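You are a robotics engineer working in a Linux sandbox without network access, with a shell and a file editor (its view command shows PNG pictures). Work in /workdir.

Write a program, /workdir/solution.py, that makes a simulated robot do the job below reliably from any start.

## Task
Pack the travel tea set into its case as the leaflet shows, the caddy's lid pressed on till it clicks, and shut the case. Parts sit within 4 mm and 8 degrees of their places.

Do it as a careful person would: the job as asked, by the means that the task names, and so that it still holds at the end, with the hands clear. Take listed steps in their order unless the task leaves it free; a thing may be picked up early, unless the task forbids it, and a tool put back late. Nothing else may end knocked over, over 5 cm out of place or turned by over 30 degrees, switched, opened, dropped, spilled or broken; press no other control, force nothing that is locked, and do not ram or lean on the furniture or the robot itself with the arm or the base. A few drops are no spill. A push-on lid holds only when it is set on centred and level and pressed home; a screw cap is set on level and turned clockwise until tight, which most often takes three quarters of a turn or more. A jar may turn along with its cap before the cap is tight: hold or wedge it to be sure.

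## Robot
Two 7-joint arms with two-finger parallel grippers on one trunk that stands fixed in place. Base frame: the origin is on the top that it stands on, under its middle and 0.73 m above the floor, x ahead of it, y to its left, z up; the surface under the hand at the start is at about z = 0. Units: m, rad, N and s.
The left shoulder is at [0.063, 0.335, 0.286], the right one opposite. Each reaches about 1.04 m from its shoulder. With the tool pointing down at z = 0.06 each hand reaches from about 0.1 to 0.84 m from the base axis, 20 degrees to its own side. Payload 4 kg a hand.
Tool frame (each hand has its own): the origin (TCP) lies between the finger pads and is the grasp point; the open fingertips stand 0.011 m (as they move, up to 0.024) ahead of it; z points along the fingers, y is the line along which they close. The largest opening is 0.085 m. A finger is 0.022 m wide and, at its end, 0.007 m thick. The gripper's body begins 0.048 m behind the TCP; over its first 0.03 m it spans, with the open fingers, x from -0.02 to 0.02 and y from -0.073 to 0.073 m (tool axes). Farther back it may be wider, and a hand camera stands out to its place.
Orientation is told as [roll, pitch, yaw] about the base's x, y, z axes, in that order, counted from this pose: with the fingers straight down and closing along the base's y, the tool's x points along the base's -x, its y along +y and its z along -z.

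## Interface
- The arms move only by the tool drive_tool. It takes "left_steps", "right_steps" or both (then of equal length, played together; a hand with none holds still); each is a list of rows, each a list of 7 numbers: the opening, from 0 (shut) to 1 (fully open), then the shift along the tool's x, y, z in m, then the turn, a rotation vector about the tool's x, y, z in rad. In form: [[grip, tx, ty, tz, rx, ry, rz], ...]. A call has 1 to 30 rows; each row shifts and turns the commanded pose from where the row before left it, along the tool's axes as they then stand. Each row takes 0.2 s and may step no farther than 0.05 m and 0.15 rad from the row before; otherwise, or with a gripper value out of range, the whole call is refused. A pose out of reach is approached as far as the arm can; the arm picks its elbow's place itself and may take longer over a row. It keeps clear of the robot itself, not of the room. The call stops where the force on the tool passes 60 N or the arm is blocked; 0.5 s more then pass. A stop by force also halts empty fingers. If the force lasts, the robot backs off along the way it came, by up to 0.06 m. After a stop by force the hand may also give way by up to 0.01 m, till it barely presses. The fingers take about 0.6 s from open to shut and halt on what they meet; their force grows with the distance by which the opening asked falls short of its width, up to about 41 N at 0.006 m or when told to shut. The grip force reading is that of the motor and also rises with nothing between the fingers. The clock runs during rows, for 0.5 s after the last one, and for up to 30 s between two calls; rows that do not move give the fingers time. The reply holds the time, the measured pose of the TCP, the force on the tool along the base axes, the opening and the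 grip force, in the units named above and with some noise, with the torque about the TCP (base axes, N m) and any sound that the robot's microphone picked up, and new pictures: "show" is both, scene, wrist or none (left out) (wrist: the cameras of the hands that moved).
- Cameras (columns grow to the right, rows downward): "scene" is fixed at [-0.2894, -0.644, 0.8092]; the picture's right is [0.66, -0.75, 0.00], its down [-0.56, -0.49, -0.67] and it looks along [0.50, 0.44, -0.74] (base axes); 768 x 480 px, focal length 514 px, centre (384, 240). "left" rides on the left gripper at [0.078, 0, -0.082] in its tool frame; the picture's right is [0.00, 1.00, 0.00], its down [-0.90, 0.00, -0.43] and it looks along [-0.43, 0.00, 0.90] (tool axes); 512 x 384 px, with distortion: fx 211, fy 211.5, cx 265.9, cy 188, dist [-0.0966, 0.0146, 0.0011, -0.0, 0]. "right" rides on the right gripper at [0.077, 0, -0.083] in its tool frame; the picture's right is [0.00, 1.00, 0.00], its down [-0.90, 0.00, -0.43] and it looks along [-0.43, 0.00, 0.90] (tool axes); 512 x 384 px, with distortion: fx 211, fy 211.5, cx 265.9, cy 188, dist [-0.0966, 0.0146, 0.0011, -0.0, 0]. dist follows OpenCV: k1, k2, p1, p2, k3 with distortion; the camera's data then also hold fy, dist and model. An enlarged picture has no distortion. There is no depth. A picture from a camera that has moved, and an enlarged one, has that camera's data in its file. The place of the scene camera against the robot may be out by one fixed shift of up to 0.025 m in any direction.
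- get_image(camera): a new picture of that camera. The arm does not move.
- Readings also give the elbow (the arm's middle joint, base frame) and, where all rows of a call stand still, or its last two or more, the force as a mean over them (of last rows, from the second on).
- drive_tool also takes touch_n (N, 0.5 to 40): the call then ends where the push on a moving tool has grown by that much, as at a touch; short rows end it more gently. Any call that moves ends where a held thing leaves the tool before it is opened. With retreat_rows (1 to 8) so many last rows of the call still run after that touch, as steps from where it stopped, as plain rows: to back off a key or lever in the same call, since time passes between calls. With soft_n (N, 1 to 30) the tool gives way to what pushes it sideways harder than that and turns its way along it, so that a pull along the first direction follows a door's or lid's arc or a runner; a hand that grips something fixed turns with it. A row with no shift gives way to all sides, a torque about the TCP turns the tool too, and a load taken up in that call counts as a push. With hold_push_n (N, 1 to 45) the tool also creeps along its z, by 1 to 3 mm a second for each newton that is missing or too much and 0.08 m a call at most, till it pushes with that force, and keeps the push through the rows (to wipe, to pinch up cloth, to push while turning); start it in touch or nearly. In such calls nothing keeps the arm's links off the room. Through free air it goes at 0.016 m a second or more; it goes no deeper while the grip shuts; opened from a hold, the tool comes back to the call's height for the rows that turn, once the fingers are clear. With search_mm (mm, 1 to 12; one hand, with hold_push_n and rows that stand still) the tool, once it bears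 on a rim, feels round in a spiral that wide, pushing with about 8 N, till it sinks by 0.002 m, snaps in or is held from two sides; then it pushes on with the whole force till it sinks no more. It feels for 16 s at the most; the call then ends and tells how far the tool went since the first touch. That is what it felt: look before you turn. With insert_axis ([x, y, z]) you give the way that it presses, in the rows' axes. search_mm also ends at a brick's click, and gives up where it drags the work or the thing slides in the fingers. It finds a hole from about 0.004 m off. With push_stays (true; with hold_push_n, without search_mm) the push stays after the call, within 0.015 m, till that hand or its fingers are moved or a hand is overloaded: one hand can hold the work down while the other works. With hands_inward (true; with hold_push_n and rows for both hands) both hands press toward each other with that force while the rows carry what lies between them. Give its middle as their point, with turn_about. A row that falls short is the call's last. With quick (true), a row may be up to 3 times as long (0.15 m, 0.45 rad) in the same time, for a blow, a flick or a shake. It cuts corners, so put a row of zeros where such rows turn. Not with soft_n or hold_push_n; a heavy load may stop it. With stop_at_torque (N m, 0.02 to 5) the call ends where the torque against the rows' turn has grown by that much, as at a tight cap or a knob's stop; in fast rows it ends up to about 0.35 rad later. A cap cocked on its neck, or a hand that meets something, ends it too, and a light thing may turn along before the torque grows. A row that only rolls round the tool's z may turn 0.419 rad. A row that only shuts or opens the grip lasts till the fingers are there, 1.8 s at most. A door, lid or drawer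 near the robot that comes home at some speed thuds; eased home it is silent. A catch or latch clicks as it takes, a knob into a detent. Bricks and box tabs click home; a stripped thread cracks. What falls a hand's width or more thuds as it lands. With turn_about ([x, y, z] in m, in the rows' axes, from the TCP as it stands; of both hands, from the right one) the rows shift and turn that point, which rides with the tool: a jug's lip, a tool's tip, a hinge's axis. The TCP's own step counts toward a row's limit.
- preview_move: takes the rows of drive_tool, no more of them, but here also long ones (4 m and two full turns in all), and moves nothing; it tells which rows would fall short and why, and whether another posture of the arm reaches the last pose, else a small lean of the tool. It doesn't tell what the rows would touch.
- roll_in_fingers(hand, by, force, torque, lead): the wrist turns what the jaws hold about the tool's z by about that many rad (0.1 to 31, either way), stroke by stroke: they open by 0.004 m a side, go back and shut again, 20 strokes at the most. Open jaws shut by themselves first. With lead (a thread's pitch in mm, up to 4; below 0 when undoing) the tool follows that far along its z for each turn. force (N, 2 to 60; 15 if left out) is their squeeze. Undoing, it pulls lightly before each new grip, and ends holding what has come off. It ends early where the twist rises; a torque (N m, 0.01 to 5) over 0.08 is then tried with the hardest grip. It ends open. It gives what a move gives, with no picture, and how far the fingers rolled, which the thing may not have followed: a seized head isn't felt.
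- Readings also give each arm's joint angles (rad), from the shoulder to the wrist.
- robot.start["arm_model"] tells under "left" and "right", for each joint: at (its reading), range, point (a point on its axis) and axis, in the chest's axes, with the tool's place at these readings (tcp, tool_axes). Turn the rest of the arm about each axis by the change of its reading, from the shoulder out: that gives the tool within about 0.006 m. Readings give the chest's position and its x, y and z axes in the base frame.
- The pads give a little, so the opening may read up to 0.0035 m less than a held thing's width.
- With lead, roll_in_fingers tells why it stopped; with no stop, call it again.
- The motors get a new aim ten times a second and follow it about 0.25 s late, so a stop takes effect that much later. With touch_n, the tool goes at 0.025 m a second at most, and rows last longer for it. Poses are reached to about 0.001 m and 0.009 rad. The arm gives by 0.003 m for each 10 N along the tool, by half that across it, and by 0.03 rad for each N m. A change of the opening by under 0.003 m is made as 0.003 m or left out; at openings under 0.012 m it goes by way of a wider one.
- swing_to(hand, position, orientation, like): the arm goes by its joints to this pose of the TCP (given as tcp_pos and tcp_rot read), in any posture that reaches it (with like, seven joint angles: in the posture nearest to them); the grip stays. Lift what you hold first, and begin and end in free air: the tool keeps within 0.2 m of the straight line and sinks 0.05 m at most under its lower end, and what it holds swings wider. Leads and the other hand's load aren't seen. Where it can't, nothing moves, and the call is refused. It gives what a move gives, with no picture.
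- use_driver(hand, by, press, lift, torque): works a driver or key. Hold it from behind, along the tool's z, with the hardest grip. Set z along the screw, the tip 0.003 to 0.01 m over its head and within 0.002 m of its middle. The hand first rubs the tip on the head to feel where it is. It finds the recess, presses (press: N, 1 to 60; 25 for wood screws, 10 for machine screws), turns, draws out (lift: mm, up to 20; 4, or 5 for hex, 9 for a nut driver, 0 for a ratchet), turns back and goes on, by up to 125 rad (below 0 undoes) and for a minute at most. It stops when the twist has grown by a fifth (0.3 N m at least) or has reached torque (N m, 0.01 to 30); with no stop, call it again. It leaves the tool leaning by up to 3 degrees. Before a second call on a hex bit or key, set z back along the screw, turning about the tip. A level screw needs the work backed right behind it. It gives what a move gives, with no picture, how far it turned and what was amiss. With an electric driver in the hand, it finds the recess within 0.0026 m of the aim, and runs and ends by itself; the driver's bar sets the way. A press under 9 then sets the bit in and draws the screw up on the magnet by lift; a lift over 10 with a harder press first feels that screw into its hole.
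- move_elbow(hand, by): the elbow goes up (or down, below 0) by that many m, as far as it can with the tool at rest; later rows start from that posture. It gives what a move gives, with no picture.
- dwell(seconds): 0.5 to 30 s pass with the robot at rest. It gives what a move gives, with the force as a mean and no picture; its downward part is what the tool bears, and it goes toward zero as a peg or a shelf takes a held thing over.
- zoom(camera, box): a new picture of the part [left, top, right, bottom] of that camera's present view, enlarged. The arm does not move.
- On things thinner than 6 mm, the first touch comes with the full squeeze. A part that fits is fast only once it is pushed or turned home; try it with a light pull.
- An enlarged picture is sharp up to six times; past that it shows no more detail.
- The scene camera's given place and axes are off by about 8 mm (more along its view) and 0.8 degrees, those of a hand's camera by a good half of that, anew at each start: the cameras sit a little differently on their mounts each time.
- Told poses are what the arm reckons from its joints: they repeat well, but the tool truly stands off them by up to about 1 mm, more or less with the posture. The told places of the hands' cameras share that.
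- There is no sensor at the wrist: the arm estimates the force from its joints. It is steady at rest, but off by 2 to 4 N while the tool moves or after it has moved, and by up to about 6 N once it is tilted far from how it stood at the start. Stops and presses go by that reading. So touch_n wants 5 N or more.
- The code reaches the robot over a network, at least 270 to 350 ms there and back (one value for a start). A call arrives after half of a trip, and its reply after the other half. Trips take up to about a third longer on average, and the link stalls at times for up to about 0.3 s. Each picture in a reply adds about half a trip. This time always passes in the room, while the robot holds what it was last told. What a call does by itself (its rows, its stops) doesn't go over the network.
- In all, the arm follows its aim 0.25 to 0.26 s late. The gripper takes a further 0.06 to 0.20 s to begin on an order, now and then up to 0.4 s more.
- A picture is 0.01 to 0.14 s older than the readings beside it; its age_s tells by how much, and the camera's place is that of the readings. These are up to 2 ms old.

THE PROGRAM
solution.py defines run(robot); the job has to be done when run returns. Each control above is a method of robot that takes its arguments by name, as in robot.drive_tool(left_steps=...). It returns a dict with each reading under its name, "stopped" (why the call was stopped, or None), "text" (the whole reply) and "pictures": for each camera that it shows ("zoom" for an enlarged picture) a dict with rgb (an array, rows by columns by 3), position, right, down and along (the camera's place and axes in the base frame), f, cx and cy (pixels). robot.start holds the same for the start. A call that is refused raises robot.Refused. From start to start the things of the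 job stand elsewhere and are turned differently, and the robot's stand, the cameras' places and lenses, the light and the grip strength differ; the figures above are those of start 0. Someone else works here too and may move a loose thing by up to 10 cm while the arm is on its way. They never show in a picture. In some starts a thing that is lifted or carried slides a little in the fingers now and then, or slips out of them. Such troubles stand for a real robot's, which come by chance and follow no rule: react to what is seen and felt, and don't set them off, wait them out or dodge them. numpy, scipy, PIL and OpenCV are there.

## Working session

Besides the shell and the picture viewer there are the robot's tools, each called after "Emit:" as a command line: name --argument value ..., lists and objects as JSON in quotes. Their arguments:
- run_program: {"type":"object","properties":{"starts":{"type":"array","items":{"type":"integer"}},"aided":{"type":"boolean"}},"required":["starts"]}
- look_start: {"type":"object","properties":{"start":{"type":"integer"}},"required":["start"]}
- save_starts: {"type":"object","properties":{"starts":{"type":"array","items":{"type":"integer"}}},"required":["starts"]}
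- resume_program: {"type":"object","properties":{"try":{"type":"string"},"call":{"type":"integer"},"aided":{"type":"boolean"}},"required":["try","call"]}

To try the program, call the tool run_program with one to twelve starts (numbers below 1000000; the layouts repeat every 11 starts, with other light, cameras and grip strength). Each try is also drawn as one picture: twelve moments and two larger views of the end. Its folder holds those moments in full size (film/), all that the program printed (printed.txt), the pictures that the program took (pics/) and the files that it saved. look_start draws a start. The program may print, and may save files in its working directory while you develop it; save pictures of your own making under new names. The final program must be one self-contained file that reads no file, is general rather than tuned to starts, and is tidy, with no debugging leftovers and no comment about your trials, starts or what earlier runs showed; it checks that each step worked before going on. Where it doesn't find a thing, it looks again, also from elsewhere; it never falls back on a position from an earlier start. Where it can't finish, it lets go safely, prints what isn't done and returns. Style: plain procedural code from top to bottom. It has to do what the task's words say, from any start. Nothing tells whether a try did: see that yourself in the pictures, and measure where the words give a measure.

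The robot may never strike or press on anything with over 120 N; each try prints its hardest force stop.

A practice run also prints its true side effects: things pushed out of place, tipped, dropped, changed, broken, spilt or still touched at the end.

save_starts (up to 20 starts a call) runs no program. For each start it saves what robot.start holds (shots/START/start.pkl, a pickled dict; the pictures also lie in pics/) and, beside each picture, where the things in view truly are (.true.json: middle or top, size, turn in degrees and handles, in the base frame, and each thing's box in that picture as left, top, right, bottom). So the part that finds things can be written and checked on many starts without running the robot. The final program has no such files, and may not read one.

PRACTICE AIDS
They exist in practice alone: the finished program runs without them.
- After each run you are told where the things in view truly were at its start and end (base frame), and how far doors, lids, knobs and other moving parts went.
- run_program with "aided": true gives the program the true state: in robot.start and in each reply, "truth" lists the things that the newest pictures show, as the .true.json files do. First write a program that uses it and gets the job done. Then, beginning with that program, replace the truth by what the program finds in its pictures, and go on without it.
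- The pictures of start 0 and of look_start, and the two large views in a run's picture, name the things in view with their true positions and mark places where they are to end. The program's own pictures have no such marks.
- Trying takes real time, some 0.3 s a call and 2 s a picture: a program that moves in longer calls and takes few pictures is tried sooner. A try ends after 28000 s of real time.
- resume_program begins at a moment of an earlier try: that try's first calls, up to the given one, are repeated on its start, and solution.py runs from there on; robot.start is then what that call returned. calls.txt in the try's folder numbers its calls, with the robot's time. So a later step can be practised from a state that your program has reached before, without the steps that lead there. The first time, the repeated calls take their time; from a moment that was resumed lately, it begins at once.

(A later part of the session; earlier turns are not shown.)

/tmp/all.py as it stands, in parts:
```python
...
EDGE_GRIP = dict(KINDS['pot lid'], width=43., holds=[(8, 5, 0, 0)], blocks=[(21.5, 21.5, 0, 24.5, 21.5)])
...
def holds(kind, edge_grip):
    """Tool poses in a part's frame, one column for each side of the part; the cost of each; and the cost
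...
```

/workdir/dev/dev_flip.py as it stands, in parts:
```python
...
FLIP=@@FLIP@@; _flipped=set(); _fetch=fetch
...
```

Emit:
run_program --starts '[43,44,46,47,49,52]' --aided true

```text
start 43: the program ran to its end; ended at 532 s after 243 calls; force stops 0; side effects: none; picture: runs/024_start43/film.png
truly, at the start (base frame, m): travel tea case middle [0.282, -0.237, 0.015], turned -82.0 degrees; little clay pot middle [0.277, -0.032, 0.024], turned 96.0 degrees; infuser basket middle [0.436, 0.156, 0.024], turned -134.0 degrees; clay pot lid middle [0.416, 0.004, 0.02], turned 124.0 degrees; glass tea pitcher middle [0.413, -0.44, 0.039], turned -90.0 degrees; small tea caddy middle [0.31, -0.595, 0.036], turned -123.0 degrees; small clay cup middle [0.267, 0.145, 0.024], turned -16.0 degrees; small clay cup middle [0.241, 0.068, 0.024], turned 96.0 degrees; small clay cup middle [0.232, -0.466, 0.024], turned 173.0 degrees; small clay cup middle [0.328, -0.43, 0.024], turned -90.0 degrees; bamboo tea scoop middle [0.205, -0.583, 0.014], turned 53.0 degrees; caddy lid middle [0.431, -0.573, 0.016], turned 172.0 degrees; travel tea case lid middle [0.416, -0.219, 0.093], turned to 108.0 degrees (shut 0.0, open 108.0); first tea set board middle [0.341, 0.107, 0.004], turned -92.0 degrees; second tea set board middle [0.333, -0.5, 0.004], turned -90.0 degrees; tea set leaflet middle [0.61, 0.13, 0.133], turned -90.0 degrees
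truly, at the end (base frame, m): travel tea case middle [0.282, -0.237, 0.015], turned -82.0 degrees; little clay pot middle [0.299, -0.164, 0.032], turned -82.0 degrees; infuser basket middle [0.299, -0.162, 0.041], turned 179.0 degrees; clay pot lid middle [0.299, -0.162, 0.062], turned 121.0 degrees; glass tea pitcher middle [0.413, -0.44, 0.039], turned -90.0 degrees; small tea caddy middle [0.31, -0.595, 0.036], turned -123.0 degrees; small clay cup middle [0.267, 0.145, 0.024], turned -16.0 degrees; small clay cup middle [0.241, 0.068, 0.024], turned 96.0 degrees; small clay cup middle [0.232, -0.466, 0.024], turned 173.0 degrees; small clay cup middle [0.328, -0.43, 0.024], turned -90.0 degrees; bamboo tea scoop middle [0.205, -0.583, 0.014], turned 53.0 degrees; caddy lid middle [0.431, -0.573, 0.016], turned 172.0 degrees; second tea set board middle [0.333, -0.5, 0.004], turned -90.0 degrees
truly, parts that move: travel tea case lid turns from 0 (shut) to 108 (open) degrees: 108 at the start, 108 to 108 on the way, 108 at the end
HITCH-DROP pot [312. -16.  98.]
HITCH-FOUND pot [-177.  160.   31.] upset 47 truth (1, 47)
HITCH-DROP infuser [320.  -4. 112.]
HITCH-FOUND infuser [-225.   65.   23.] upset 160 truth (2, 160)
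HITCH-DROP pot lid [407.  12.  86.]
HITCH-FOUND pot lid [-230.  159.   21.] upset 0 truth (2, 0)
done 3 None True t 532.0 calls 243 pics 77

start 44: the program ran to its end; ended at 858 s after 450 calls; force stops 0; side effects: none; picture: runs/024_start44/film.png
truly, at the start (base frame, m): travel tea case middle [0.215, -0.223, 0.015], turned -89.0 degrees; little clay pot middle [0.243, -0.021, 0.026], turned -72.0 degrees; infuser basket middle [0.236, 0.199, 0.024], turned 61.0 degrees; clay pot lid middle [0.224, 0.098, 0.02], turned 51.0 degrees; glass tea pitcher middle [0.317, -0.427, 0.039], turned -33.0 degrees; small tea caddy middle [0.351, -0.539, 0.036], turned 72.0 degrees; small clay cup middle [0.126, 0.178, 0.024], turned 92.0 degrees; small clay cup middle [0.136, 0.087, 0.024], turned 168.0 degrees; small clay cup middle [0.157, -0.458, 0.024], turned -19.0 degrees; small clay cup middle [0.228, -0.43, 0.024], turned -90.0 degrees; bamboo tea scoop middle [0.104, -0.551, 0.013], turned 69.0 degrees; caddy lid middle [0.231, -0.585, 0.016], turned -130.0 degrees; travel tea case lid middle [0.351, -0.222, 0.093], turned to 108.0 degrees (shut 0.0, open 108.0); second tea set board middle [0.233, -0.5, 0.004], turned -90.0 degrees; tea set leaflet middle [0.487, 0.171, 0.133], turned -90.0 degrees
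truly, at the end (base frame, m): travel tea case middle [0.215, -0.223, 0.015], turned -89.0 degrees; little clay pot middle [0.121, -0.042, 0.024], turned 45.0 degrees; infuser basket middle [0.236, 0.199, 0.024], turned 61.0 degrees; clay pot lid middle [0.224, 0.098, 0.02], turned 51.0 degrees; glass tea pitcher middle [0.317, -0.427, 0.039], turned -33.0 degrees; small tea caddy middle [0.351, -0.539, 0.036], turned 72.0 degrees; small clay cup middle [0.126, 0.178, 0.024], turned 92.0 degrees; small clay cup middle [0.136, 0.087, 0.024], turned 168.0 degrees; small clay cup middle [0.157, -0.458, 0.024], turned -19.0 degrees; small clay cup middle [0.228, -0.43, 0.024], turned -90.0 degrees; bamboo tea scoop middle [0.104, -0.551, 0.013], turned 69.0 degrees; caddy lid middle [0.231, -0.585, 0.016], turned -130.0 degrees; second tea set board middle [0.233, -0.5, 0.004], turned -90.0 degrees
truly, parts that move: travel tea case lid turns from 0 (shut) to 108 (open) degrees: 108 at the start, 108 to 108 on the way, 108 at the end
HITCH-DROP pot [267. -30. 150.]
HITCH-FOUND pot [-198.    3.   24.] upset 179 truth (3, 180)
Not done: pack the pot, pack the infuser, pack the pot lid, pack the pitcher, pack the caddy, pack the caddy lid, pack the cup, pack the cup, pack the cup, pack the cup, pack the scoop, shut the case
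done 0 None False t 858.3 calls 450 pics 130

start 46: the program ran to its end; ended at 2483 s after 460 calls; force stops 0; side effects: none; picture: runs/024_start46/film.png
truly, at the start (base frame, m): travel tea case middle [0.309, -0.123, 0.015], turned -163.0 degrees; little clay pot middle [0.381, 0.195, 0.032], turned -18.0 degrees; infuser basket middle [0.407, 0.301, 0.024], turned -147.0 degrees; clay pot lid middle [0.276, 0.191, 0.02], turned -59.0 degrees; glass tea pitcher middle [0.413, -0.34, 0.039], turned -90.0 degrees; small tea caddy middle [0.4, -0.418, 0.036], turned 175.0 degrees; small clay cup middle [0.291, 0.305, 0.024], turned -124.0 degrees; small clay cup middle [0.233, 0.087, 0.02], turned -19.0 degrees; small clay cup middle [0.245, -0.33, 0.024], turned -90.0 degrees; small clay cup middle [0.334, -0.306, 0.024], turned 15.0 degrees; bamboo tea scoop middle [0.201, -0.425, 0.013], turned -110.0 degrees; caddy lid middle [0.327, -0.492, 0.016], turned 51.0 degrees; travel tea case lid middle [0.349, -0.253, 0.093], turned to 108.0 degrees (shut 0.0, open 108.0); tea set leaflet middle [0.613, 0.278, 0.133], turned -87.0 degrees; first tea set board middle [0.337, 0.211, 0.004], turned -88.0 degrees; second tea set board middle [0.333, -0.4, 0.004], turned -90.0 degrees
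truly, at the end (base frame, m): travel tea case middle [0.309, -0.123, 0.015], turned -163.0 degrees; little clay pot middle [0.252, 0.093, 0.03], turned -43.0 degrees; infuser basket middle [0.407, 0.301, 0.024], turned -147.0 degrees; clay pot lid middle [0.276, 0.191, 0.02], turned -59.0 degrees; glass tea pitcher middle [0.413, -0.34, 0.039], turned -90.0 degrees; small tea caddy middle [0.4, -0.418, 0.036], turned 175.0 degrees; small clay cup middle [0.291, 0.305, 0.024], turned -124.0 degrees; small clay cup middle [0.191, 0.082, 0.016], turned -20.0 degrees; small clay cup middle [0.245, -0.33, 0.024], turned -90.0 degrees; small clay cup middle [0.334, -0.306, 0.024], turned 15.0 degrees; bamboo tea scoop middle [0.201, -0.425, 0.013], turned -110.0 degrees; caddy lid middle [0.327, -0.492, 0.016], turned 51.0 degrees
truly, parts that move: travel tea case lid turns from 0 (shut) to 108 (open) degrees: 108 at the start, 108 to 108 on the way, 108 at the end
HITCH-DROP pot [358. 156. 115.]
HITCH #139 not found: pot
HITCH #172 not found: pot
HITCH #203 not found: pot
HITCH #234 not found: pot
HITCH #265 not found: pot
HITCH #296 not found: pot
HITCH #330 not found: pot
HITCH #360 not found: pot
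HITCH #393 not found: pot
HITCH #426 not found: pot
HITCH #456 not found: pot
Not done: pack the pot, pack the infuser, pack the pot lid, pack the pitcher, pack the caddy, pack the caddy lid, pack the cup, pack the cup, pack the cup, pack the cup, pack the scoop, shut the case
done 0 None False t 2483.3 calls 460 pics 266

start 47: the program ran to its end; ended at 2123 s after 896 calls; force stops 0; side effects: none; picture: runs/024_start47/film.png
truly, at the start (base frame, m): travel tea case middle [0.263, -0.236, 0.015], turned -88.0 degrees; little clay pot middle [0.169, 0.093, 0.032], turned -175.0 degrees; infuser basket middle [0.363, 0.227, 0.02], turned -169.0 degrees; clay pot lid middle [0.281, -0.037, 0.012], turned 166.0 degrees; glass tea pitcher middle [0.195, -0.41, 0.039], turned 88.0 degrees; small tea caddy middle [0.394, -0.531, 0.036], turned -101.0 degrees; small clay cup middle [0.257, 0.213, 0.024], turned 152.0 degrees; small clay cup middle [0.375, -0.037, 0.016], turned -157.0 degrees; small clay cup middle [0.28, -0.469, 0.024], turned -56.0 degrees; bamboo tea scoop middle [0.287, -0.614, 0.014], turned 96.0 degrees; tea set leaflet middle [0.551, 0.041, 0.133], turned -87.0 degrees; travel tea case lid middle [0.398, -0.232, 0.093], turned to 108.0 degrees (shut 0.0, open 108.0); second tea set board middle [0.283, -0.5, 0.004], turned -90.0 degrees; first tea set board middle [0.283, 0.11, 0.004], turned -90.0 degrees
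truly, at the end (base frame, m): travel tea case middle [0.263, -0.236, 0.015], turned -88.0 degrees; little clay pot middle [0.287, -0.164, 0.032], turned -88.0 degrees; infuser basket middle [0.373, -0.041, 0.039], turned -153.0 degrees; clay pot lid middle [0.281, -0.037, 0.012], turned 166.0 degrees; glass tea pitcher middle [0.195, -0.41, 0.039], turned 88.0 degrees; small tea caddy middle [0.394, -0.531, 0.036], turned -101.0 degrees; small clay cup middle [0.257, 0.241, 0.019], turned 171.0 degrees; small clay cup middle [0.374, -0.038, 0.016], turned -158.0 degrees; small clay cup middle [0.195, -0.489, 0.024], turned 138.0 degrees; small clay cup middle [0.28, -0.469, 0.024], turned -56.0 degrees; bamboo tea scoop middle [0.287, -0.614, 0.014], turned 96.0 degrees; caddy lid middle [0.155, -0.578, 0.014], turned 126.0 degrees; second tea set board middle [0.283, -0.5, 0.004], turned -90.0 degrees
truly, parts that move: travel tea case lid turns from 0 (shut) to 108 (open) degrees: 108 at the start, 108 to 108 on the way, 108 at the end
HITCH-DROP pot [200.  73. 143.]
HITCH-FOUND pot [-386.   57.   32.] upset 0 truth (2, 0)
HITCH-DROP infuser [362. -14.  82.]
HITCH #232 not found: infuser
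HITCH #293 not found: infuser
HITCH #355 not found: infuser
HITCH #417 not found: infuser
HITCH #481 not found: infuser
HITCH #541 not found: infuser
HITCH #602 not found: infuser
HITCH #660 not found: infuser
HITCH #721 not found: infuser
HITCH #780 not found: infuser
HITCH #837 not found: infuser
HITCH #895 not found: infuser
Not done: pack the infuser, pack the pot lid, pack the pitcher, pack the caddy, pack the caddy lid, pack the cup, pack the cup, pack the cup, pack the cup, pack the scoop, shut the case
done 1 None False t 2123.2 calls 896 pics 717

start 49: the program ran to its end; ended at 842 s after 240 calls; force stops 0; side effects: none; picture: runs/024_start49/film.png
truly, at the start (base frame, m): travel tea case middle [0.253, -0.17, 0.015], turned -179.0 degrees; little clay pot middle [0.214, 0.024, 0.032], turned -71.0 degrees; infuser basket middle [0.332, 0.197, 0.024], turned 136.0 degrees; clay pot lid middle [0.316, -0.037, 0.012], turned -36.0 degrees; glass tea pitcher middle [0.313, -0.44, 0.039], turned -90.0 degrees; small tea caddy middle [0.365, -0.53, 0.033], turned 167.0 degrees; small clay cup middle [0.158, 0.157, 0.024], turned 93.0 degrees; small clay cup middle [0.111, -0.017, 0.016], turned 124.0 degrees; small clay cup middle [0.145, -0.43, 0.024], turned -90.0 degrees; small clay cup middle [0.228, -0.43, 0.024], turned -90.0 degrees; bamboo tea scoop middle [0.213, -0.518, 0.016], turned 15.0 degrees; caddy lid middle [0.286, -0.604, 0.016], turned 34.0 degrees; tea set leaflet middle [0.491, 0.097, 0.133], turned -92.0 degrees; travel tea case lid middle [0.256, -0.305, 0.093], turned to 108.0 degrees (shut 0.0, open 108.0); first tea set board middle [0.233, 0.11, 0.004], turned -90.0 degrees; second tea set board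 middle [0.233, -0.5, 0.004], turned -90.0 degrees
truly, at the end (base frame, m): travel tea case middle [0.253, -0.17, 0.015], turned -179.0 degrees; little clay pot middle [0.228, -0.197, 0.042], turned 108.0 degrees; infuser basket middle [0.332, 0.197, 0.024], turned 136.0 degrees; clay pot lid middle [0.316, -0.037, 0.012], turned -36.0 degrees; glass tea pitcher middle [0.313, -0.44, 0.039], turned -90.0 degrees; small tea caddy middle [0.365, -0.53, 0.033], turned 167.0 degrees; small clay cup middle [0.158, 0.157, 0.024], turned 93.0 degrees; small clay cup middle [0.111, -0.017, 0.016], turned 124.0 degrees; small clay cup middle [0.145, -0.43, 0.024], turned -90.0 degrees; small clay cup middle [0.228, -0.43, 0.024], turned -90.0 degrees; bamboo tea scoop middle [0.213, -0.518, 0.016], turned 15.0 degrees; caddy lid middle [0.286, -0.604, 0.016], turned 34.0 degrees; second tea set board middle [0.233, -0.5, 0.004], turned -90.0 degrees; travel tea case lid middle [0.256, -0.305, 0.093], turned to 108.0 degrees (shut 0.0, open 108.0)
truly, parts that move: travel tea case lid turns from 0 (shut) to 108 (open) degrees: 108 at the start, 108 to 108 on the way, 108 at the end
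HITCH-DROP pot [ 284. -112.  110.]
HITCH #154 not found: pot
HITCH #178 not found: pot
HITCH #204 not found: pot
HITCH-FOUND pot [24. 27. 42.] upset 49 truth (2, 50)
HITCH #210 there is no way to take the pot
HITCH-FOUND pot [24. 27. 43.] upset 49 truth (2, 50)
HITCH #215 there is no way to take the pot
HITCH-FOUND pot [24. 27. 42.] upset 49 truth (2, 50)
HITCH #220 there is no way to take the pot
HITCH-FOUND pot [24. 27. 42.] upset 49 truth (2, 50)
HITCH #225 there is no way to take the pot
HITCH-FOUND pot [24. 27. 42.] upset 49 truth (2, 50)
HITCH #230 there is no way to take the pot
HITCH-FOUND pot [24. 27. 42.] upset 49 truth (2, 50)
HITCH #235 there is no way to take the pot
Not done: pack the pot, pack the infuser, pack the pot lid, pack the pitcher, pack the caddy, pack the caddy lid, pack the cup, pack the cup, pack the cup, pack the cup, pack the scoop, shut the case
done 0 None False t 841.5 calls 240 pics 121

start 52: the program ran to its end; ended at 462 s after 218 calls; force stops 0; side effects: none; picture: runs/024_start52/film.png
truly, at the start (base frame, m): travel tea case middle [0.471, -0.329, 0.015], turned 110.0 degrees; little clay pot middle [0.308, -0.028, 0.024], turned 161.0 degrees; infuser basket middle [0.244, 0.2, 0.024], turned -90.0 degrees; clay pot lid middle [0.148, 0.124, 0.02], turned -16.0 degrees; glass tea pitcher middle [0.324, -0.519, 0.039], turned -146.0 degrees; small tea caddy middle [0.318, -0.737, 0.028], turned 84.0 degrees; small clay cup middle [0.113, 0.224, 0.016], turned 129.0 degrees; small clay cup middle [0.182, 0.004, 0.024], turned -21.0 degrees; small clay cup middle [0.26, -0.5, 0.024], turned -178.0 degrees; bamboo tea scoop middle [0.116, -0.678, 0.008], turned 148.0 degrees; caddy lid middle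 [0.222, -0.624, 0.016], turned -139.0 degrees; travel tea case lid middle [0.343, -0.376, 0.093], turned to 108.0 degrees (shut 0.0, open 108.0); tea set leaflet middle [0.5, 0.171, 0.133], turned -89.0 degrees; first tea set board middle [0.234, 0.108, 0.004], turned -82.0 degrees; second tea set board middle [0.245, -0.569, 0.004], turned -96.0 degrees
truly, at the end (base frame, m): travel tea case middle [0.471, -0.329, 0.015], turned 110.0 degrees; little clay pot middle [0.471, -0.406, 0.032], turned 110.0 degrees; infuser basket middle [0.471, -0.407, 0.041], turned 171.0 degrees; clay pot lid middle [0.47, -0.407, 0.062], turned -81.0 degrees; glass tea pitcher middle [0.324, -0.519, 0.039], turned -146.0 degrees; small tea caddy middle [0.318, -0.737, 0.028], turned 84.0 degrees; small clay cup middle [0.113, 0.224, 0.016], turned 129.0 degrees; small clay cup middle [0.182, 0.004, 0.024], turned -21.0 degrees; small clay cup middle [0.155, -0.472, 0.024], turned -94.0 degrees; small clay cup middle [0.26, -0.5, 0.024], turned -178.0 degrees; bamboo tea scoop middle [0.116, -0.678, 0.008], turned 148.0 degrees; caddy lid middle [0.222, -0.624, 0.016], turned -139.0 degrees; second tea set board middle [0.245, -0.569, 0.004], turned -96.0 degrees; travel tea case lid middle [0.343, -0.376, 0.093], turned to 108.0 degrees (shut 0.0, open 108.0)
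truly, parts that move: travel tea case lid turns from 0 (shut) to 108 (open) degrees: 108 at the start, 108 to 108 on the way, 108 at the end
HITCH-DROP pot [370. -55. 108.]
HITCH-FOUND pot [362.  59.  27.] upset 13 truth (2, 14)
HITCH-DROP infuser [402. -50. 168.]
HITCH-FOUND infuser [312.  60.  15.] upset 0 truth (2, 0)
HITCH-DROP pot lid [157. 116.  86.]
HITCH-FOUND pot lid [526. 143.  19.] upset 0 truth (2, 0)
done 3 None True t 462.1 calls 218 pics 71
```

```bash
cd /workdir/dev
grep -A22 "HITCH-FOUND" ../runs/024_start44/log.txt | cut -c1-150; echo; grep -A16 "HITCH-DROP" ../runs/024_start46/log.txt | cut -c1-150;  echo; grep -A14 "HITCH-DROP" ../runs/024_start49/log.txt | cut -c1-150; echo; grep -A22 "HITCH-FOUND infuser" ../runs/024_start43/log.txt | cut -c1-150
```

```text
HITCH-FOUND pot [-198.    3.   24.] upset 179 truth (3, 180)
FETCH pot right 31.6 44 136
   again pot #127 pic [50] [ 0.1  0.1 -0.1] [ 0.1  0.3 -0.1] score 0.83 shown 1.00
   measure pot #130 pic [51] [ 0.  -0.2  0.3] [-0.1 -0.1  0.3] score 0.85 shown 1.00
   load pot #134 pic [52] [-0.4 -1.4 -0.3] [ 0.  -0.1  0.4] score 0.87 shown 1.00
ASIDE 1000.4 [120. -40.  47.] 180.0 43.65112323101668
   load pot #136 pic [53] [ 0.4  0.2 -0.1] [-0.1 -0.  -0. ] score 0.88 shown 1.00
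FETCH pot right 31.6 44 136
   again pot #143 pic [54] [-0.4 -0.   0.1] [0.1 0.2 0.2] score 0.86 shown 1.00
   measure pot #146 pic [55] [ 0.2 -0.2 -0.5] [-0.  -0.3  0.2] score 0.87 shown 1.00
   load pot #150 pic [56] [-0.3 -2.   0.4] [-0.5 -0.2  0.7] score 0.88 shown 0.97
ASIDE 1000.6 [120. -40.  47.] 180.0 43.24579044349173
   load pot #152 pic [57] [-0.   1.1  0.2] [ 0.2  0.4 -0.3] score 0.89 shown 1.00
FETCH pot right 31.6 44 136
   again pot #159 pic [58] [ 0.1 -0.1  0.1] [-0.1  0.3 -0.3] score 0.86 shown 1.00
   measure pot #162 pic [59] [ 0.5 -0.3 -0.3] [-0.  -0.4  0.1] score 0.85 shown 1.00
   load pot #166 pic [60] [-0.4 -1.5  0.5] [0.1 0.2 0.9] score 0.88 shown 1.00
ASIDE 1000.5 [120. -40.  47.] 180.0 43.63314913514513
   load pot #168 pic [61] [-0.   0.2 -0.3] [-0.   0.1 -0.2] score 0.89 shown 1.00
FETCH pot right 31.6 44 136
   again pot #175 pic [62] [0.4 0.1 0.2] [ 0.1 -0.1 -0. ] score 0.85 shown 1.00
   measure pot #178 pic [63] [ 0.3 -0.3 -0.3] [-0.1 -0.6  0.2] score 0.86 shown 1.00
   load pot #182 pic [64] [-0.5 -1.5  0.4] [-0.1  0.3  0.3] score 0.86 shown 1.00

HITCH-DROP pot [358. 156. 115.]
VIEW right [314. 135. 442.] [360. 160.  30.] 77 ['pot']
   found? pot #109 pic [47] [270.4 272.8  20.6] [  3.5 -68.7  -0.6] score 0.24 shown 0.44
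   found? pot #110 pic [48] [284.8 184.9  51.7] [179.3   0.   -2.9] score 0.27 shown 0.40
VIEW right [200. 153. 337.] [240. 160.  30.] 91 ['pot']
VIEW right [377. 143. 351.] [440. 280.  30.] 65 ['pot']
VIEW right [377. 143. 351.] [240.  80.  30.] 0 ['pot']
VIEW right [377. 143. 351.] [360. -40.  30.] 0 ['pot']
VIEW right [377. 143. 351.] [280. 320.  30.] 0 ['pot']
VIEW right [143. 149. 356.] [160. 120.  30.] 73 ['pot']
VIEW right [143. 149. 356.] [ 320. -480.   30.] 0 ['pot']
VIEW right [143. 149. 356.] [400. 320.  30.] 0 ['pot']
VIEW right [143. 149. 356.] [ 320. -320.   30.] 0 ['pot']
VIEW right [412.  25. 396.] [440. -40.  30.] 77 ['pot']
   found? pot #123 pic [57] [ 408.5 -139.3   39.4] [-57.2 -65.4  13.1] score 0.20 shown 1.00
VIEW right [412.  25. 396.] [ 200. -440.   30.] 0 ['pot']
VIEW right [412.  25. 396.] [ 320. -160.   30.] 0 ['pot']

HITCH-DROP pot [ 284. -112.  110.]
VIEW left [229. -42. 391.] [ 280. -120.   30.] 44 ['pot']
   found? pot #120 pic [51] [ 222.9 -181.7   69. ] [ 57.9 127.9 -26.7] score 0.43 shown 0.65
   found? pot #121 pic [52] [ 327.7 -182.5   67.3] [177.3  -2.4  -9.8] score 0.23 shown 1.00
   found? pot #122 pic [53] [225.   -0.5  34.9] [-85.9   1.2   1.6] score 0.26 shown 0.41
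   found? pot #123 pic [54] [ 253.6 -193.8   54.6] [  29.5 -110.1   -7.6] score 0.44 shown 0.38
VIEW left [229. -42. 391.] [ 280. -160.   30.] 0 ['pot']
VIEW left [229. -42. 391.] [ 360. -160.   30.] 0 ['pot']
VIEW left [229. -42. 391.] [ 200. -120.   30.] 0 ['pot']
VIEW left [229. -42. 391.] [320. -40.  30.] 0 ['pot']
VIEW left [229. -42. 391.] [ 200. -200.   30.] 0 ['pot']
VIEW left [229. -42. 391.] [ 320. -240.   30.] 0 ['pot']
VIEW left [229. -42. 391.] [400. -80.  30.] 0 ['pot']
VIEW left [ 97. -57. 401.] [ 120. -120.   30.] 68 ['pot']
VIEW left [417. -97. 401.] [ 440. -160.   30.] 67 ['pot']

HITCH-FOUND infuser [-225.   65.   23.] upset 160 truth (2, 160)
FETCH infuser right 31.2 32 128
   again infuser #168 pic [59] [0.4 0.8 0.7] [0.1 0.  0. ] score 0.64 shown 1.00
   measure infuser #171 pic [60] [-0.1 -0.1  0.1] [-0.2  0.2 -0.1] score 0.67 shown 1.00
   load infuser #175 pic [61] [ 0.8  0.5 -0.2] [-0.2  0.1  0.6] score 0.72 shown 0.95
ASIDE 12.0 [320.    40.    25.02] 83.0 45.28611113172746
   load infuser #177 pic [62] [ 0.9 -0.5  0.8] [-0.  -0.1  0.3] score 0.71 shown 0.95
FETCH infuser right 10.8 19 64
   again infuser #186 pic [63] [-1.5  0.3  0.1] [-0.5  0.1  0. ] score 0.80 shown 1.00
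   measure infuser #189 pic [64] [ 0.1 -0.5  0.3] [ 0.3 -0.   0.3] score 0.66 shown 1.00
   load infuser #194 pic [65] [-0.4 -0.  -0.3] [-0.5  0.4 -0. ] score 0.71 shown 0.99
   case case #195 pic [65, 66] [-0.3  0.2  0. ] [ 0.  -0.1 -0. ] score 0.84 shown 0.79
   measure pot #195 pic [65] [0.8 0.4 0.1] [-0.1  0.1 -0.1] score 0.81 shown 0.80
LOWER #201 infuser drop 7.0 left 0.1 False [ 0.3 -0.5  7.1] [-2.5  2.4  3.9]
   measure infuser #205 pic [67] [0.3 0.1 0.3] [-0.1 -0.1  0. ] score 0.87 shown 0.62
SEATED infuser [0.3 0.1 0.3] [-0.1 -0.1  0. ]
   again pot lid #208 pic [68] [ 0.9  3.9 -0.5] [-0.2 -0.4 -0. ] score 0.87 shown 1.00
   measure pot lid #211 pic [69] [-0.5  0.2  0.4] [ 0.3  0.3 -0.1] score 0.86 shown 0.79
HITCH-DROP pot lid [407.  12.  86.]
VIEW right [445. -60. 402.] [400.   0.  30.] 57 ['pot lid']
   found? pot lid #218 pic [71] [410.2  10.8   9. ] [ 0.1  0.  -0.4] score 0.89 shown 0.76
HITCH-FOUND pot lid [-230.  159.   21.] upset 0 truth (2, 0)
FETCH pot lid right 0.7 0 0
```

```bash
cd /workdir/dev; wc -l src/*.py; cat build.sh; cat src/10_basics.py src/20_room.py
```

```text
   165 src/10_basics.py
   197 src/20_room.py
   242 src/30_plan.py
   206 src/40_shapes.py
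   139 src/50_vision.py
   214 src/55_detect.py
   199 src/60_robot.py
   237 src/70_survey.py
   372 src/80_pack.py
   149 src/85_shut.py
  2120 total
#!/bin/bash
# usage: build.sh [dev files...]  -> solution.py
cd /workdir/dev
cat src/*.py "$@" > /workdir/solution.py
python - <<'P'
import ast
s=open('/workdir/solution.py').read().replace('@@LAY@@',open('/workdir/dev/lay.json').read());ast.parse(s);open('/workdir/solution.py','w').write(s);print(s.count('\n'),'lines')
P
"""Packs the travel tea set into its case as the leaflet shows, and shuts the case.

Lengths are in mm and angles in rad; a pose is a 4 x 4 matrix. A part's origin is the middle of
its foot, with the spout toward -x. The case's origin is the middle of its floor, with the hinge
toward +y. Things are found by fitting their edges to pictures from the hand cameras.
"""
from functools import lru_cache
from itertools import product

import cv2
import numpy as np
from numpy.lib.stride_tricks import sliding_window_view
from numpy.linalg import inv, norm
from scipy.ndimage import gaussian_filter1d, minimum_filter1d
from scipy.sparse import csr_matrix
from scipy.sparse.csgraph import dijkstra
from scipy.spatial.transform import Rotation

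X, Y, Z = np.eye(3)
FINGERS_DOWN = np.diag([-1., 1., -1., 1.])
SIDE = {'left': 1, 'right': -1}
FULL_OPENING, WIDE, LOOSE = 85., 16., 8.
BOARD_TOP = 8.
LID_OPEN, LID_ON_CATCH = np.radians([108, 2.5])
LID_TOP = 82.
LEAFLET_LEAN = np.radians(27)
WALL_AT_LEAST = 630.
PATIENCE = 48

# Per part: the width that the fingers meet; how many turns leave it the same (0: any); the tilts in
# degrees at which it can be left; the ways to hold it, best first (height, how far the fingertips
# reach past that, shift along x, roll about x); the blocks that hold it, the gripped one first (half
# length, half width, bottom, top, corner radius, shift along x).
KINDS = {
    'pot': dict(width=58., same=1, rests=(0, 25, 50, 75, 180), holds=[(27, 7, 0, 0)],
                blocks=[(29, 29, 0, 47, 29), (11, 4, 9, 43, 3, 36), (11, 6, 21, 47, 3, -36)]),
    'infuser': dict(width=41., same=0, rests=(0, 25, 83, 105, 180), holds=[(31, 6, 0, 0), (12, 6, 0, 0)],
                    blocks=[(21, 21, 0, 32, 21)]),
    'pot lid': dict(width=14., same=0, rests=(0, 30, 50, 136), holds=[(20, 5.5, 0, 0)],
                    blocks=[(7, 7, 11, 24.5, 7), (21.5, 21.5, 0, 9, 21.5), (13, 13, 0, 12, 13)]),
    'pitcher': dict(width=50., same=1, rests=(0, 90, 180), holds=[(48, 12, 0, 0), (34, 9, 0, 0)],
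                    blocks=[(25, 25, 0, 62, 25), (5, 3, 50, 62, 3, -25)]),
    'caddy': dict(width=44., same=0, rests=(0, 90, 180), holds=[(38, 11, 0, 0), (24, 9, 0, 0)],
                  blocks=[(22, 22, 0, 44, 22), (19.3, 19.3, 0, 56, 19.3)]),
    'caddy lid': dict(width=44.4, same=0, rests=(0, 30, 55, 95, 180), holds=[(12, 8, 0, 0), (14, 6, 0, 0), (3, 4, 0, 0)],
                      blocks=[(22.2, 22.2, 0, 16, 22.2)]),
    'cup': dict(width=50., same=0, rests=(0, 25, 73, 105, 180), holds=[(31, 9, 0, 0), (31, 6, 0, 0), (12, 6, 0, 0)],
                blocks=[(25, 25, 0, 32, 25)]),
    'scoop': dict(width=26., same=2, rests=(0,), blocks=[(46, 13, 0, 15, 0)],
                  holds=[(13, 5, along, roll) for roll in (0, -0.2, 0.2) for along in (0, -25, 25)]),
}

# The pot's lid is taken by its edge when its knob is underneath.
EDGE_GRIP = dict(KINDS['pot lid'], width=43., holds=[(8, 5, 0, 0)], blocks=[(21.5, 21.5, 0, 24.5, 21.5)])

# The foam's round pockets (x, y, radius) and the scoop's slot (x, y, half length, half width).
POCKETS = [(-72.3, 26.4, 29.9), (25.9, 28.5, 25.9), (94., 28.5, 22.9), (-90.3, -41.7, 21.5), (-14.2, -41.7, 21.5)]
SLOT = (72.9, -41.7, 46.9, 13.9)
FOAM_TOP = 26.

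# The leaflet's steps: the part, its seat in the case, the height of the rim that it passes on
# its way there, and the earlier step whose part it sits in or on.
STEPS = [
    ('pot', (*POCKETS[0][:2], 8.), FOAM_TOP, None),
    ('infuser', (*POCKETS[0][:2], 24.5), 55., 0),
    ('pot lid', (*POCKETS[0][:2], 50.), 56.5, 1),
    ('pitcher', (*POCKETS[1][:2], 8.), FOAM_TOP, None),
    ('caddy', (*POCKETS[2][:2], 8.), FOAM_TOP, None),
    ('caddy lid', (*POCKETS[2][:2], 52.), 64., 4),
    ('cup', (*POCKETS[3][:2], 8.), FOAM_TOP, None),
    ('cup', (*POCKETS[4][:2], 8.), FOAM_TOP, None),
    ('cup', (*POCKETS[3][:2], 17.3), 40., 6),
    ('cup', (*POCKETS[4][:2], 17.3), 40., 7),
    ('scoop', (*SLOT[:2], 20.), FOAM_TOP, None),
]

# Parts with sharp edges and little play: the half length of the rim that has to fit, and whether it
# goes over its counterpart (1) or into it (-1).
SNUG = {'caddy lid': (20., 1), 'scoop': (46., -1)}

# What the program knows and holds at present; run() fills it.
state = {}


# ---------------------------------------------------------------- poses

def pose(at=(0, 0, 0), turn=(0, 0, 0)):
    """Poses from shifts and rotation vectors, each one or many."""
    at, turn = np.broadcast_arrays(np.asarray(at, float), np.asarray(turn, float))
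    T = np.zeros(at.shape[:-1] + (4, 4))
    T[..., :3, :3] = Rotation.from_rotvec(turn.reshape(-1, 3).copy()).as_matrix().reshape(at.shape + (3,))
    T[..., :3, 3], T[..., 3, 3] = at, 1
    return T


def about(axis, angle):
    return pose(turn=np.multiply.outer(angle, axis))


def shift(axis, length):
    return pose(np.multiply.outer(length, axis))


def origin(T):
    return T[..., :3, 3]


def turn_of(T):
    return Rotation.from_matrix(T[..., :3, :3].reshape(-1, 3, 3)).as_rotvec().reshape(T.shape[:-2] + (3,))


def turned(T, vectors):
    return vectors @ np.swapaxes(T[..., :3, :3], -1, -2)


def placed(T, points):
    return turned(T, points) + T[..., None, :3, 3]


def dot(a, b):
    return (a * b).sum(-1)


def unit(v):
    return v / (norm(v, axis=-1, keepdims=True) + 1e-12)


def tilt_of(T):
    return np.arccos(np.clip(np.abs(T[..., 2, 2]), 0, 1))


def upset_of(T):
    """How far the z axis is turned from straight up."""
    return np.arccos(np.clip(T[..., 2, 2], -1, 1))


def yaw_of(T):
    return np.arctan2(T[..., 1, 0] - T[..., 0, 1], T[..., 0, 0] + T[..., 1, 1])


def levelled(T):
    """The pose set flat on the table."""
    return pose(origin(T) * [1, 1, 0], yaw_of(T) * Z)


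def apart(A, B):
    """The distance and the angle between two poses."""
    return norm(origin(A) - origin(B), axis=-1), norm(turn_of(inv(A) @ B), axis=-1)


def every(*values):
    """All combinations of the values, as one flat array for each."""
    return [grid.ravel() for grid in np.meshgrid(*values, indexing='ij')]


def between(poses, step=4., angle=0.03):
    """Closely spaced poses on straight lines through the given ones."""
    path = [poses[0]]
    for A, B in zip(poses[:-1], poses[1:]):
        distance, swing = apart(A, B)
        share = np.linspace(0, 1, int(max(distance / step, swing / angle)) + 2)[1:]
        path.extend(shift(origin(B) - origin(A), share) @ A @ about(turn_of(inv(A) @ B), share))


# ---------------------------------------------------------------- the arms and what stands in their way

def other_hand(hand):
    return 'left' if hand == 'right' else 'right'


def shoulder(hand):
    return np.array([60., 330. * SIDE[hand], 286.])


def posture(hand, T):
    """Joint angles, elbow, wrist and slack to the nearest limit (below 0: out of reach), elbow up."""
    upper, fore = 420., 315.
    wrist = origin(T) - 309.5 * T[..., :3, 2]
    arm = wrist - shoulder(hand)
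    reach = norm(arm, axis=-1)
    span = np.clip(reach, 110, upper + fore - 1)
    heading = np.arctan2(arm[..., 1], arm[..., 0])
    rise = np.arcsin(arm[..., 2] / reach) + np.arccos((upper ** 2 + span ** 2 - fore ** 2) / (2 * upper * span))
    out = unit(arm * [1, 1, 0])
    elbow = shoulder(hand) + upper * (np.cos(rise)[..., None] * out + np.sin(rise)[..., None] * Z)
    forearm, across, fingers = unit(wrist - elbow), np.cross(Z, out), T[..., :3, 2]
    hinge = unit(np.cross(forearm, fingers))
    roll = np.arctan2(dot(np.cross(across, hinge), forearm), dot(across, hinge))
    bend = np.arccos(np.clip(dot(forearm, fingers), -1, 1))
    spin = np.arctan2(dot(np.cross(-hinge, T[..., :3, 1]), fingers), dot(-hinge, T[..., :3, 1]))
    fold = np.arccos((span ** 2 - upper ** 2 - fore ** 2) / (2 * upper * fore))
    side = SIDE[hand]
    joints = np.stack([-side * heading, np.pi / 2 - rise, 0 * rise, fold, side * roll, bend, side * spin], -1)
    slack = np.min([(reach - 252) / 100, (718 - reach) / 100, 2.6 - np.abs(heading), 2.5 - np.abs(roll),
                    2 * (bend - 0.25), 2 * (1.97 - bend), 2.85 - np.abs(spin)], axis=0)
    return joints, elbow, wrist, slack


def high_pose(hand, heading, radius=380.):
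    """Fingers down, above everything on the table, with the camera away from the shoulder."""
    foot = pose(shoulder(hand) * [1, 1, 0]) @ about(Z, heading)
    return foot @ pose((radius, 0, 380), np.pi * Z) @ FINGERS_DOWN


def rest_pose(hand):
    return high_pose(hand, SIDE[hand] * 1.0)


def fingertip(opening):
    """How far the fingertips stand ahead of the tool's origin."""
    return np.sqrt(57.5 ** 2 - (opening / 2 - 5.5) ** 2) - 33


def gripper_balls(opening):
    """The gripper with its cameras and wrist as balls (x, y, z, radius) in the tool's frame."""
    tip, half = fingertip(opening), opening / 2
    finger = [(x, half + 3.5, tip - back, 3.5) for x in (-7.5, 0, 7.5) for back in (3.5, 11, 19, 27, 35)]
    finger += [(0, half + 7.5, tip - back, 7) for back in (14, 24, 34)]
    finger += [(x, half + 6, tip - 47, 7.5) for x in (-12, 0, 12)]
    finger += [(0, half + 16, tip - 51, 15), (0, 29 + 0.66 * half, -56, 17),
               (0, 47 + 0.26 * half, -78, 19), (0, 23, -67, 20), (0, 23, -88, 20), (59, 28, -152, 24)]
    middle = [(0, 0, -67, 20), (-37, 0, -98, 18), (-37, 0, -110, 18), (76, 0, -96, 22), (87, 0, -103, 23),
              (55, 0, -115, 20), (59, 0, -152, 24), (0, 0, -265, 50), (0, 0, -310, 58)]
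    middle += [(0, 0, -back, 40) for back in (118, 150, 185, 220)]
    return np.vstack([finger, np.array(finger) * [1, -1, 1, 1], middle])


def part_balls(kind, T):
    """Points all over a part that stands at T, as balls of no size."""
    points = []
    for length, width, bottom, top, corner, *ahead in KINDS[kind]['blocks']:
        x, y, z = every(*[np.linspace(a, b, int((b - a) / 16) + 2)
                          for a, b in ((-length, length), (-width, width), (bottom, top))])
        flat = np.c_[x, y]
        core = np.clip(flat, [corner - length, corner - width], [length - corner, width - corner])
        flat = core + unit(flat - core) * np.minimum(norm(flat - core, axis=1, keepdims=True), corner)
        outside = (np.abs(x) == length) | (np.abs(y) == width) | (z == bottom)
        points.append(np.c_[flat + [sum(ahead), 0], z][outside])
    points = placed(T, np.vstack(points))
    return np.c_[points, np.zeros(len(points))]


def arm_balls(hand, T, balls):
    """Middles and radii, in the base frame, of the tool's balls and of more along the arm."""
    _, elbow, wrist, _ = posture(hand, T)
    links = [wrist + share * (elbow - wrist) for share in (0.25, 0.5, 0.75)]
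    links += [elbow + share * (shoulder(hand) - elbow) for share in (0, 0.2, 0.4)]
    middles = np.concatenate([placed(T, balls[:, :3]), np.stack(links, -2)], -2)
    return middles, np.r_[balls[:, 3], 55, 55, 55, 70, 60, 55]


def block(T, length, width, bottom, top, corner=0, ahead=0, holes=()):
    """An upright box in the frame T, with rounded corners: a cylinder where they meet. Its holes are blocks too."""
    middle = T @ pose((ahead, 0, (bottom + top) / 2))
    half = np.array([length, width, (top - bottom) / 2])
    return inv(middle), half, corner, holes, origin(middle), np.abs(middle[:3, :3]) @ half


def gap(points, solid):
    """The distance of points from a block, below 0 inside it."""
    to_block, half, corner, holes = solid[:4]
    x, y, z = (np.abs(placed(to_block, points)) - half + [corner, corner, 0]).T
    flat = np.hypot(np.maximum(x, 0), np.maximum(y, 0)) + np.minimum(np.maximum(x, y), 0) - corner
    gaps = np.hypot(np.maximum(flat, 0), np.maximum(z, 0)) + np.minimum(np.maximum(flat, z), 0)
    for hole in holes:
        near = gaps < 8
        gaps[near] = np.maximum(gaps[near], -gap(points[near], hole))
    return gaps


def clearance(middles, radii, solids, enough=30.):
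    """The least gap between the solids and the balls along the last axis, counted up to enough."""
    points = middles.reshape(-1, 3)
    radii = np.broadcast_to(radii, middles.shape[:-1]).ravel()
    least = np.full(len(points), enough)
    low = points[:, 2] - radii - enough
    for solid in solids:
        middle, extent = solid[4:]
        near = np.flatnonzero(low < middle[2] + extent[2])
        for axis in (1, 0):
            near = near[np.abs(points[near, axis] - middle[axis]) < extent[axis] + radii[near] + enough]
        least[near] = np.minimum(least[near], gap(points[near], solid) - radii[near])
    return least.reshape(middles.shape[:-1]).min(-1)


def room(hand, T, balls, solids):
    """The clearance of the whole arm with its tool at T, and the slack of its joints."""
    slack = np.asarray(posture(hand, T)[3])
    gaps, near = np.full(slack.shape, -1.), (slack > -0.6) & (T[..., 2, 2] < -0.1)
    if near.any():
        middles, radii = arm_balls(hand, T[near], balls)
        over_boards = (middles[..., 2] - radii)[..., radii > 10].min(-1) - BOARD_TOP
        gaps[near] = np.minimum(clearance(middles, radii, solids), over_boards)
    return gaps, slack


def lid_frame(case, angle):
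    """The frame in which the lid, opened by that angle, has the coordinates of the shut lid."""
    return case @ pose((0, 78, 30)) @ about(X, -angle) @ pose((0, -78, -30))


def part_solids(kind, T):
    return [block(T, *sizes) for sizes in KINDS[kind]['blocks']]


def lid_solids(case):
    lid = lid_frame(case, state['lid'])
    return [block(lid, 130, 77, 30, LID_TOP + 2, holes=[block(lid, 123, 70, -30, LID_TOP - 8)]), block(lid @ shift(Y, -85), 16, 8.5, 36, 40)]


def case_solids():
    case = state['case']
    pockets = [block(case @ pose((x, y, 0)), radius, radius, 8, 90, radius) for x, y, radius in POCKETS]
    pockets += [block(case @ pose((*SLOT[:2], 0)), *SLOT[2:], 20, 90), block(case @ pose((-36, 26.4, 0)), 12, 4.5, 16, 90)]
    return ([block(case, 130, 77, 0, FOAM_TOP, holes=pockets)]
            + [block(case @ shift(Y, y), 130, 2.5, 0, 30) for y in (-74.5, 74.5)]
            + [block(case, 2.5, 77, 0, 30, 0, x) for x in (-127.5, 127.5)])


def stand_solids():
    """The camera pole with its foot, and the columns of both arms."""
    solids = [block(pose(), 85, 50, 0, 130, 45, -30), block(about(Y, -0.2), 35, 35, 0, 1200, 35)]
    for hand in SIDE:
        foot = pose(shoulder(hand) * [1, 1, 0])
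        solids += [block(foot, 53, 53, 0, 150, 53), block(foot, 66, 66, 150, 340, 66)]
    return solids


def wall_solid():
    """The wall, which stands close behind the leaflet's prop and behind the case."""
    distance = WALL_AT_LEAST if state['leaflet'] is None else state['leaflet'][0, 3] + 222
    if state['case'] is not None:
        distance = max(distance, placed(state['case'], np.transpose(every((-130, 130), (-77, 77), [0])))[:, 0].max() + 60)
    return block(pose((distance + 150, 0, 0)), 150, 2000, -50, 2000)


def leaflet_solids():
    """The leaflet and the prop behind it."""
    if state['leaflet'] is None:
        return []
    return [block(state['leaflet'] @ about(X, -LEAFLET_LEAN) @ shift(Y, 30), 212, 32, 0, 300),
            block(state['leaflet'] @ shift(Y, 155), 212, 40, 0, 200)]


def scenery(*but):
    """All that stands on and by the table, but for the parts, 'case' or 'lid' that are named."""
    solids, but = stand_solids() + [wall_solid()] + leaflet_solids(), [b if isinstance(b, str) else id(b) for b in but]
    if state['case'] is not None:
        solids += ([] if 'case' in but else case_solids()) + ([] if 'lid' in but else lid_solids(state['case']))
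    return solids + [solid for part in state['parts'] if id(part) not in but
                     for solid in part_solids(part['kind'], part['pose'])]


def solids_for(hand, but=None):
    """All that the hand must not touch: the scenery, the table and the other arm at rest."""
    other = other_hand(hand)
    middles, radii = arm_balls(other, rest_pose(other), np.array([(0, 0, -90, 105), (0, 0, -260, 70)]))
    arm = [block(pose(middle), r + 15, r + 15, -r - 15, r + 15, r) for middle, r in zip(middles, radii)]
    return scenery(but) + arm + [block(pose(), 2000, 2000, -50, 3)]
```

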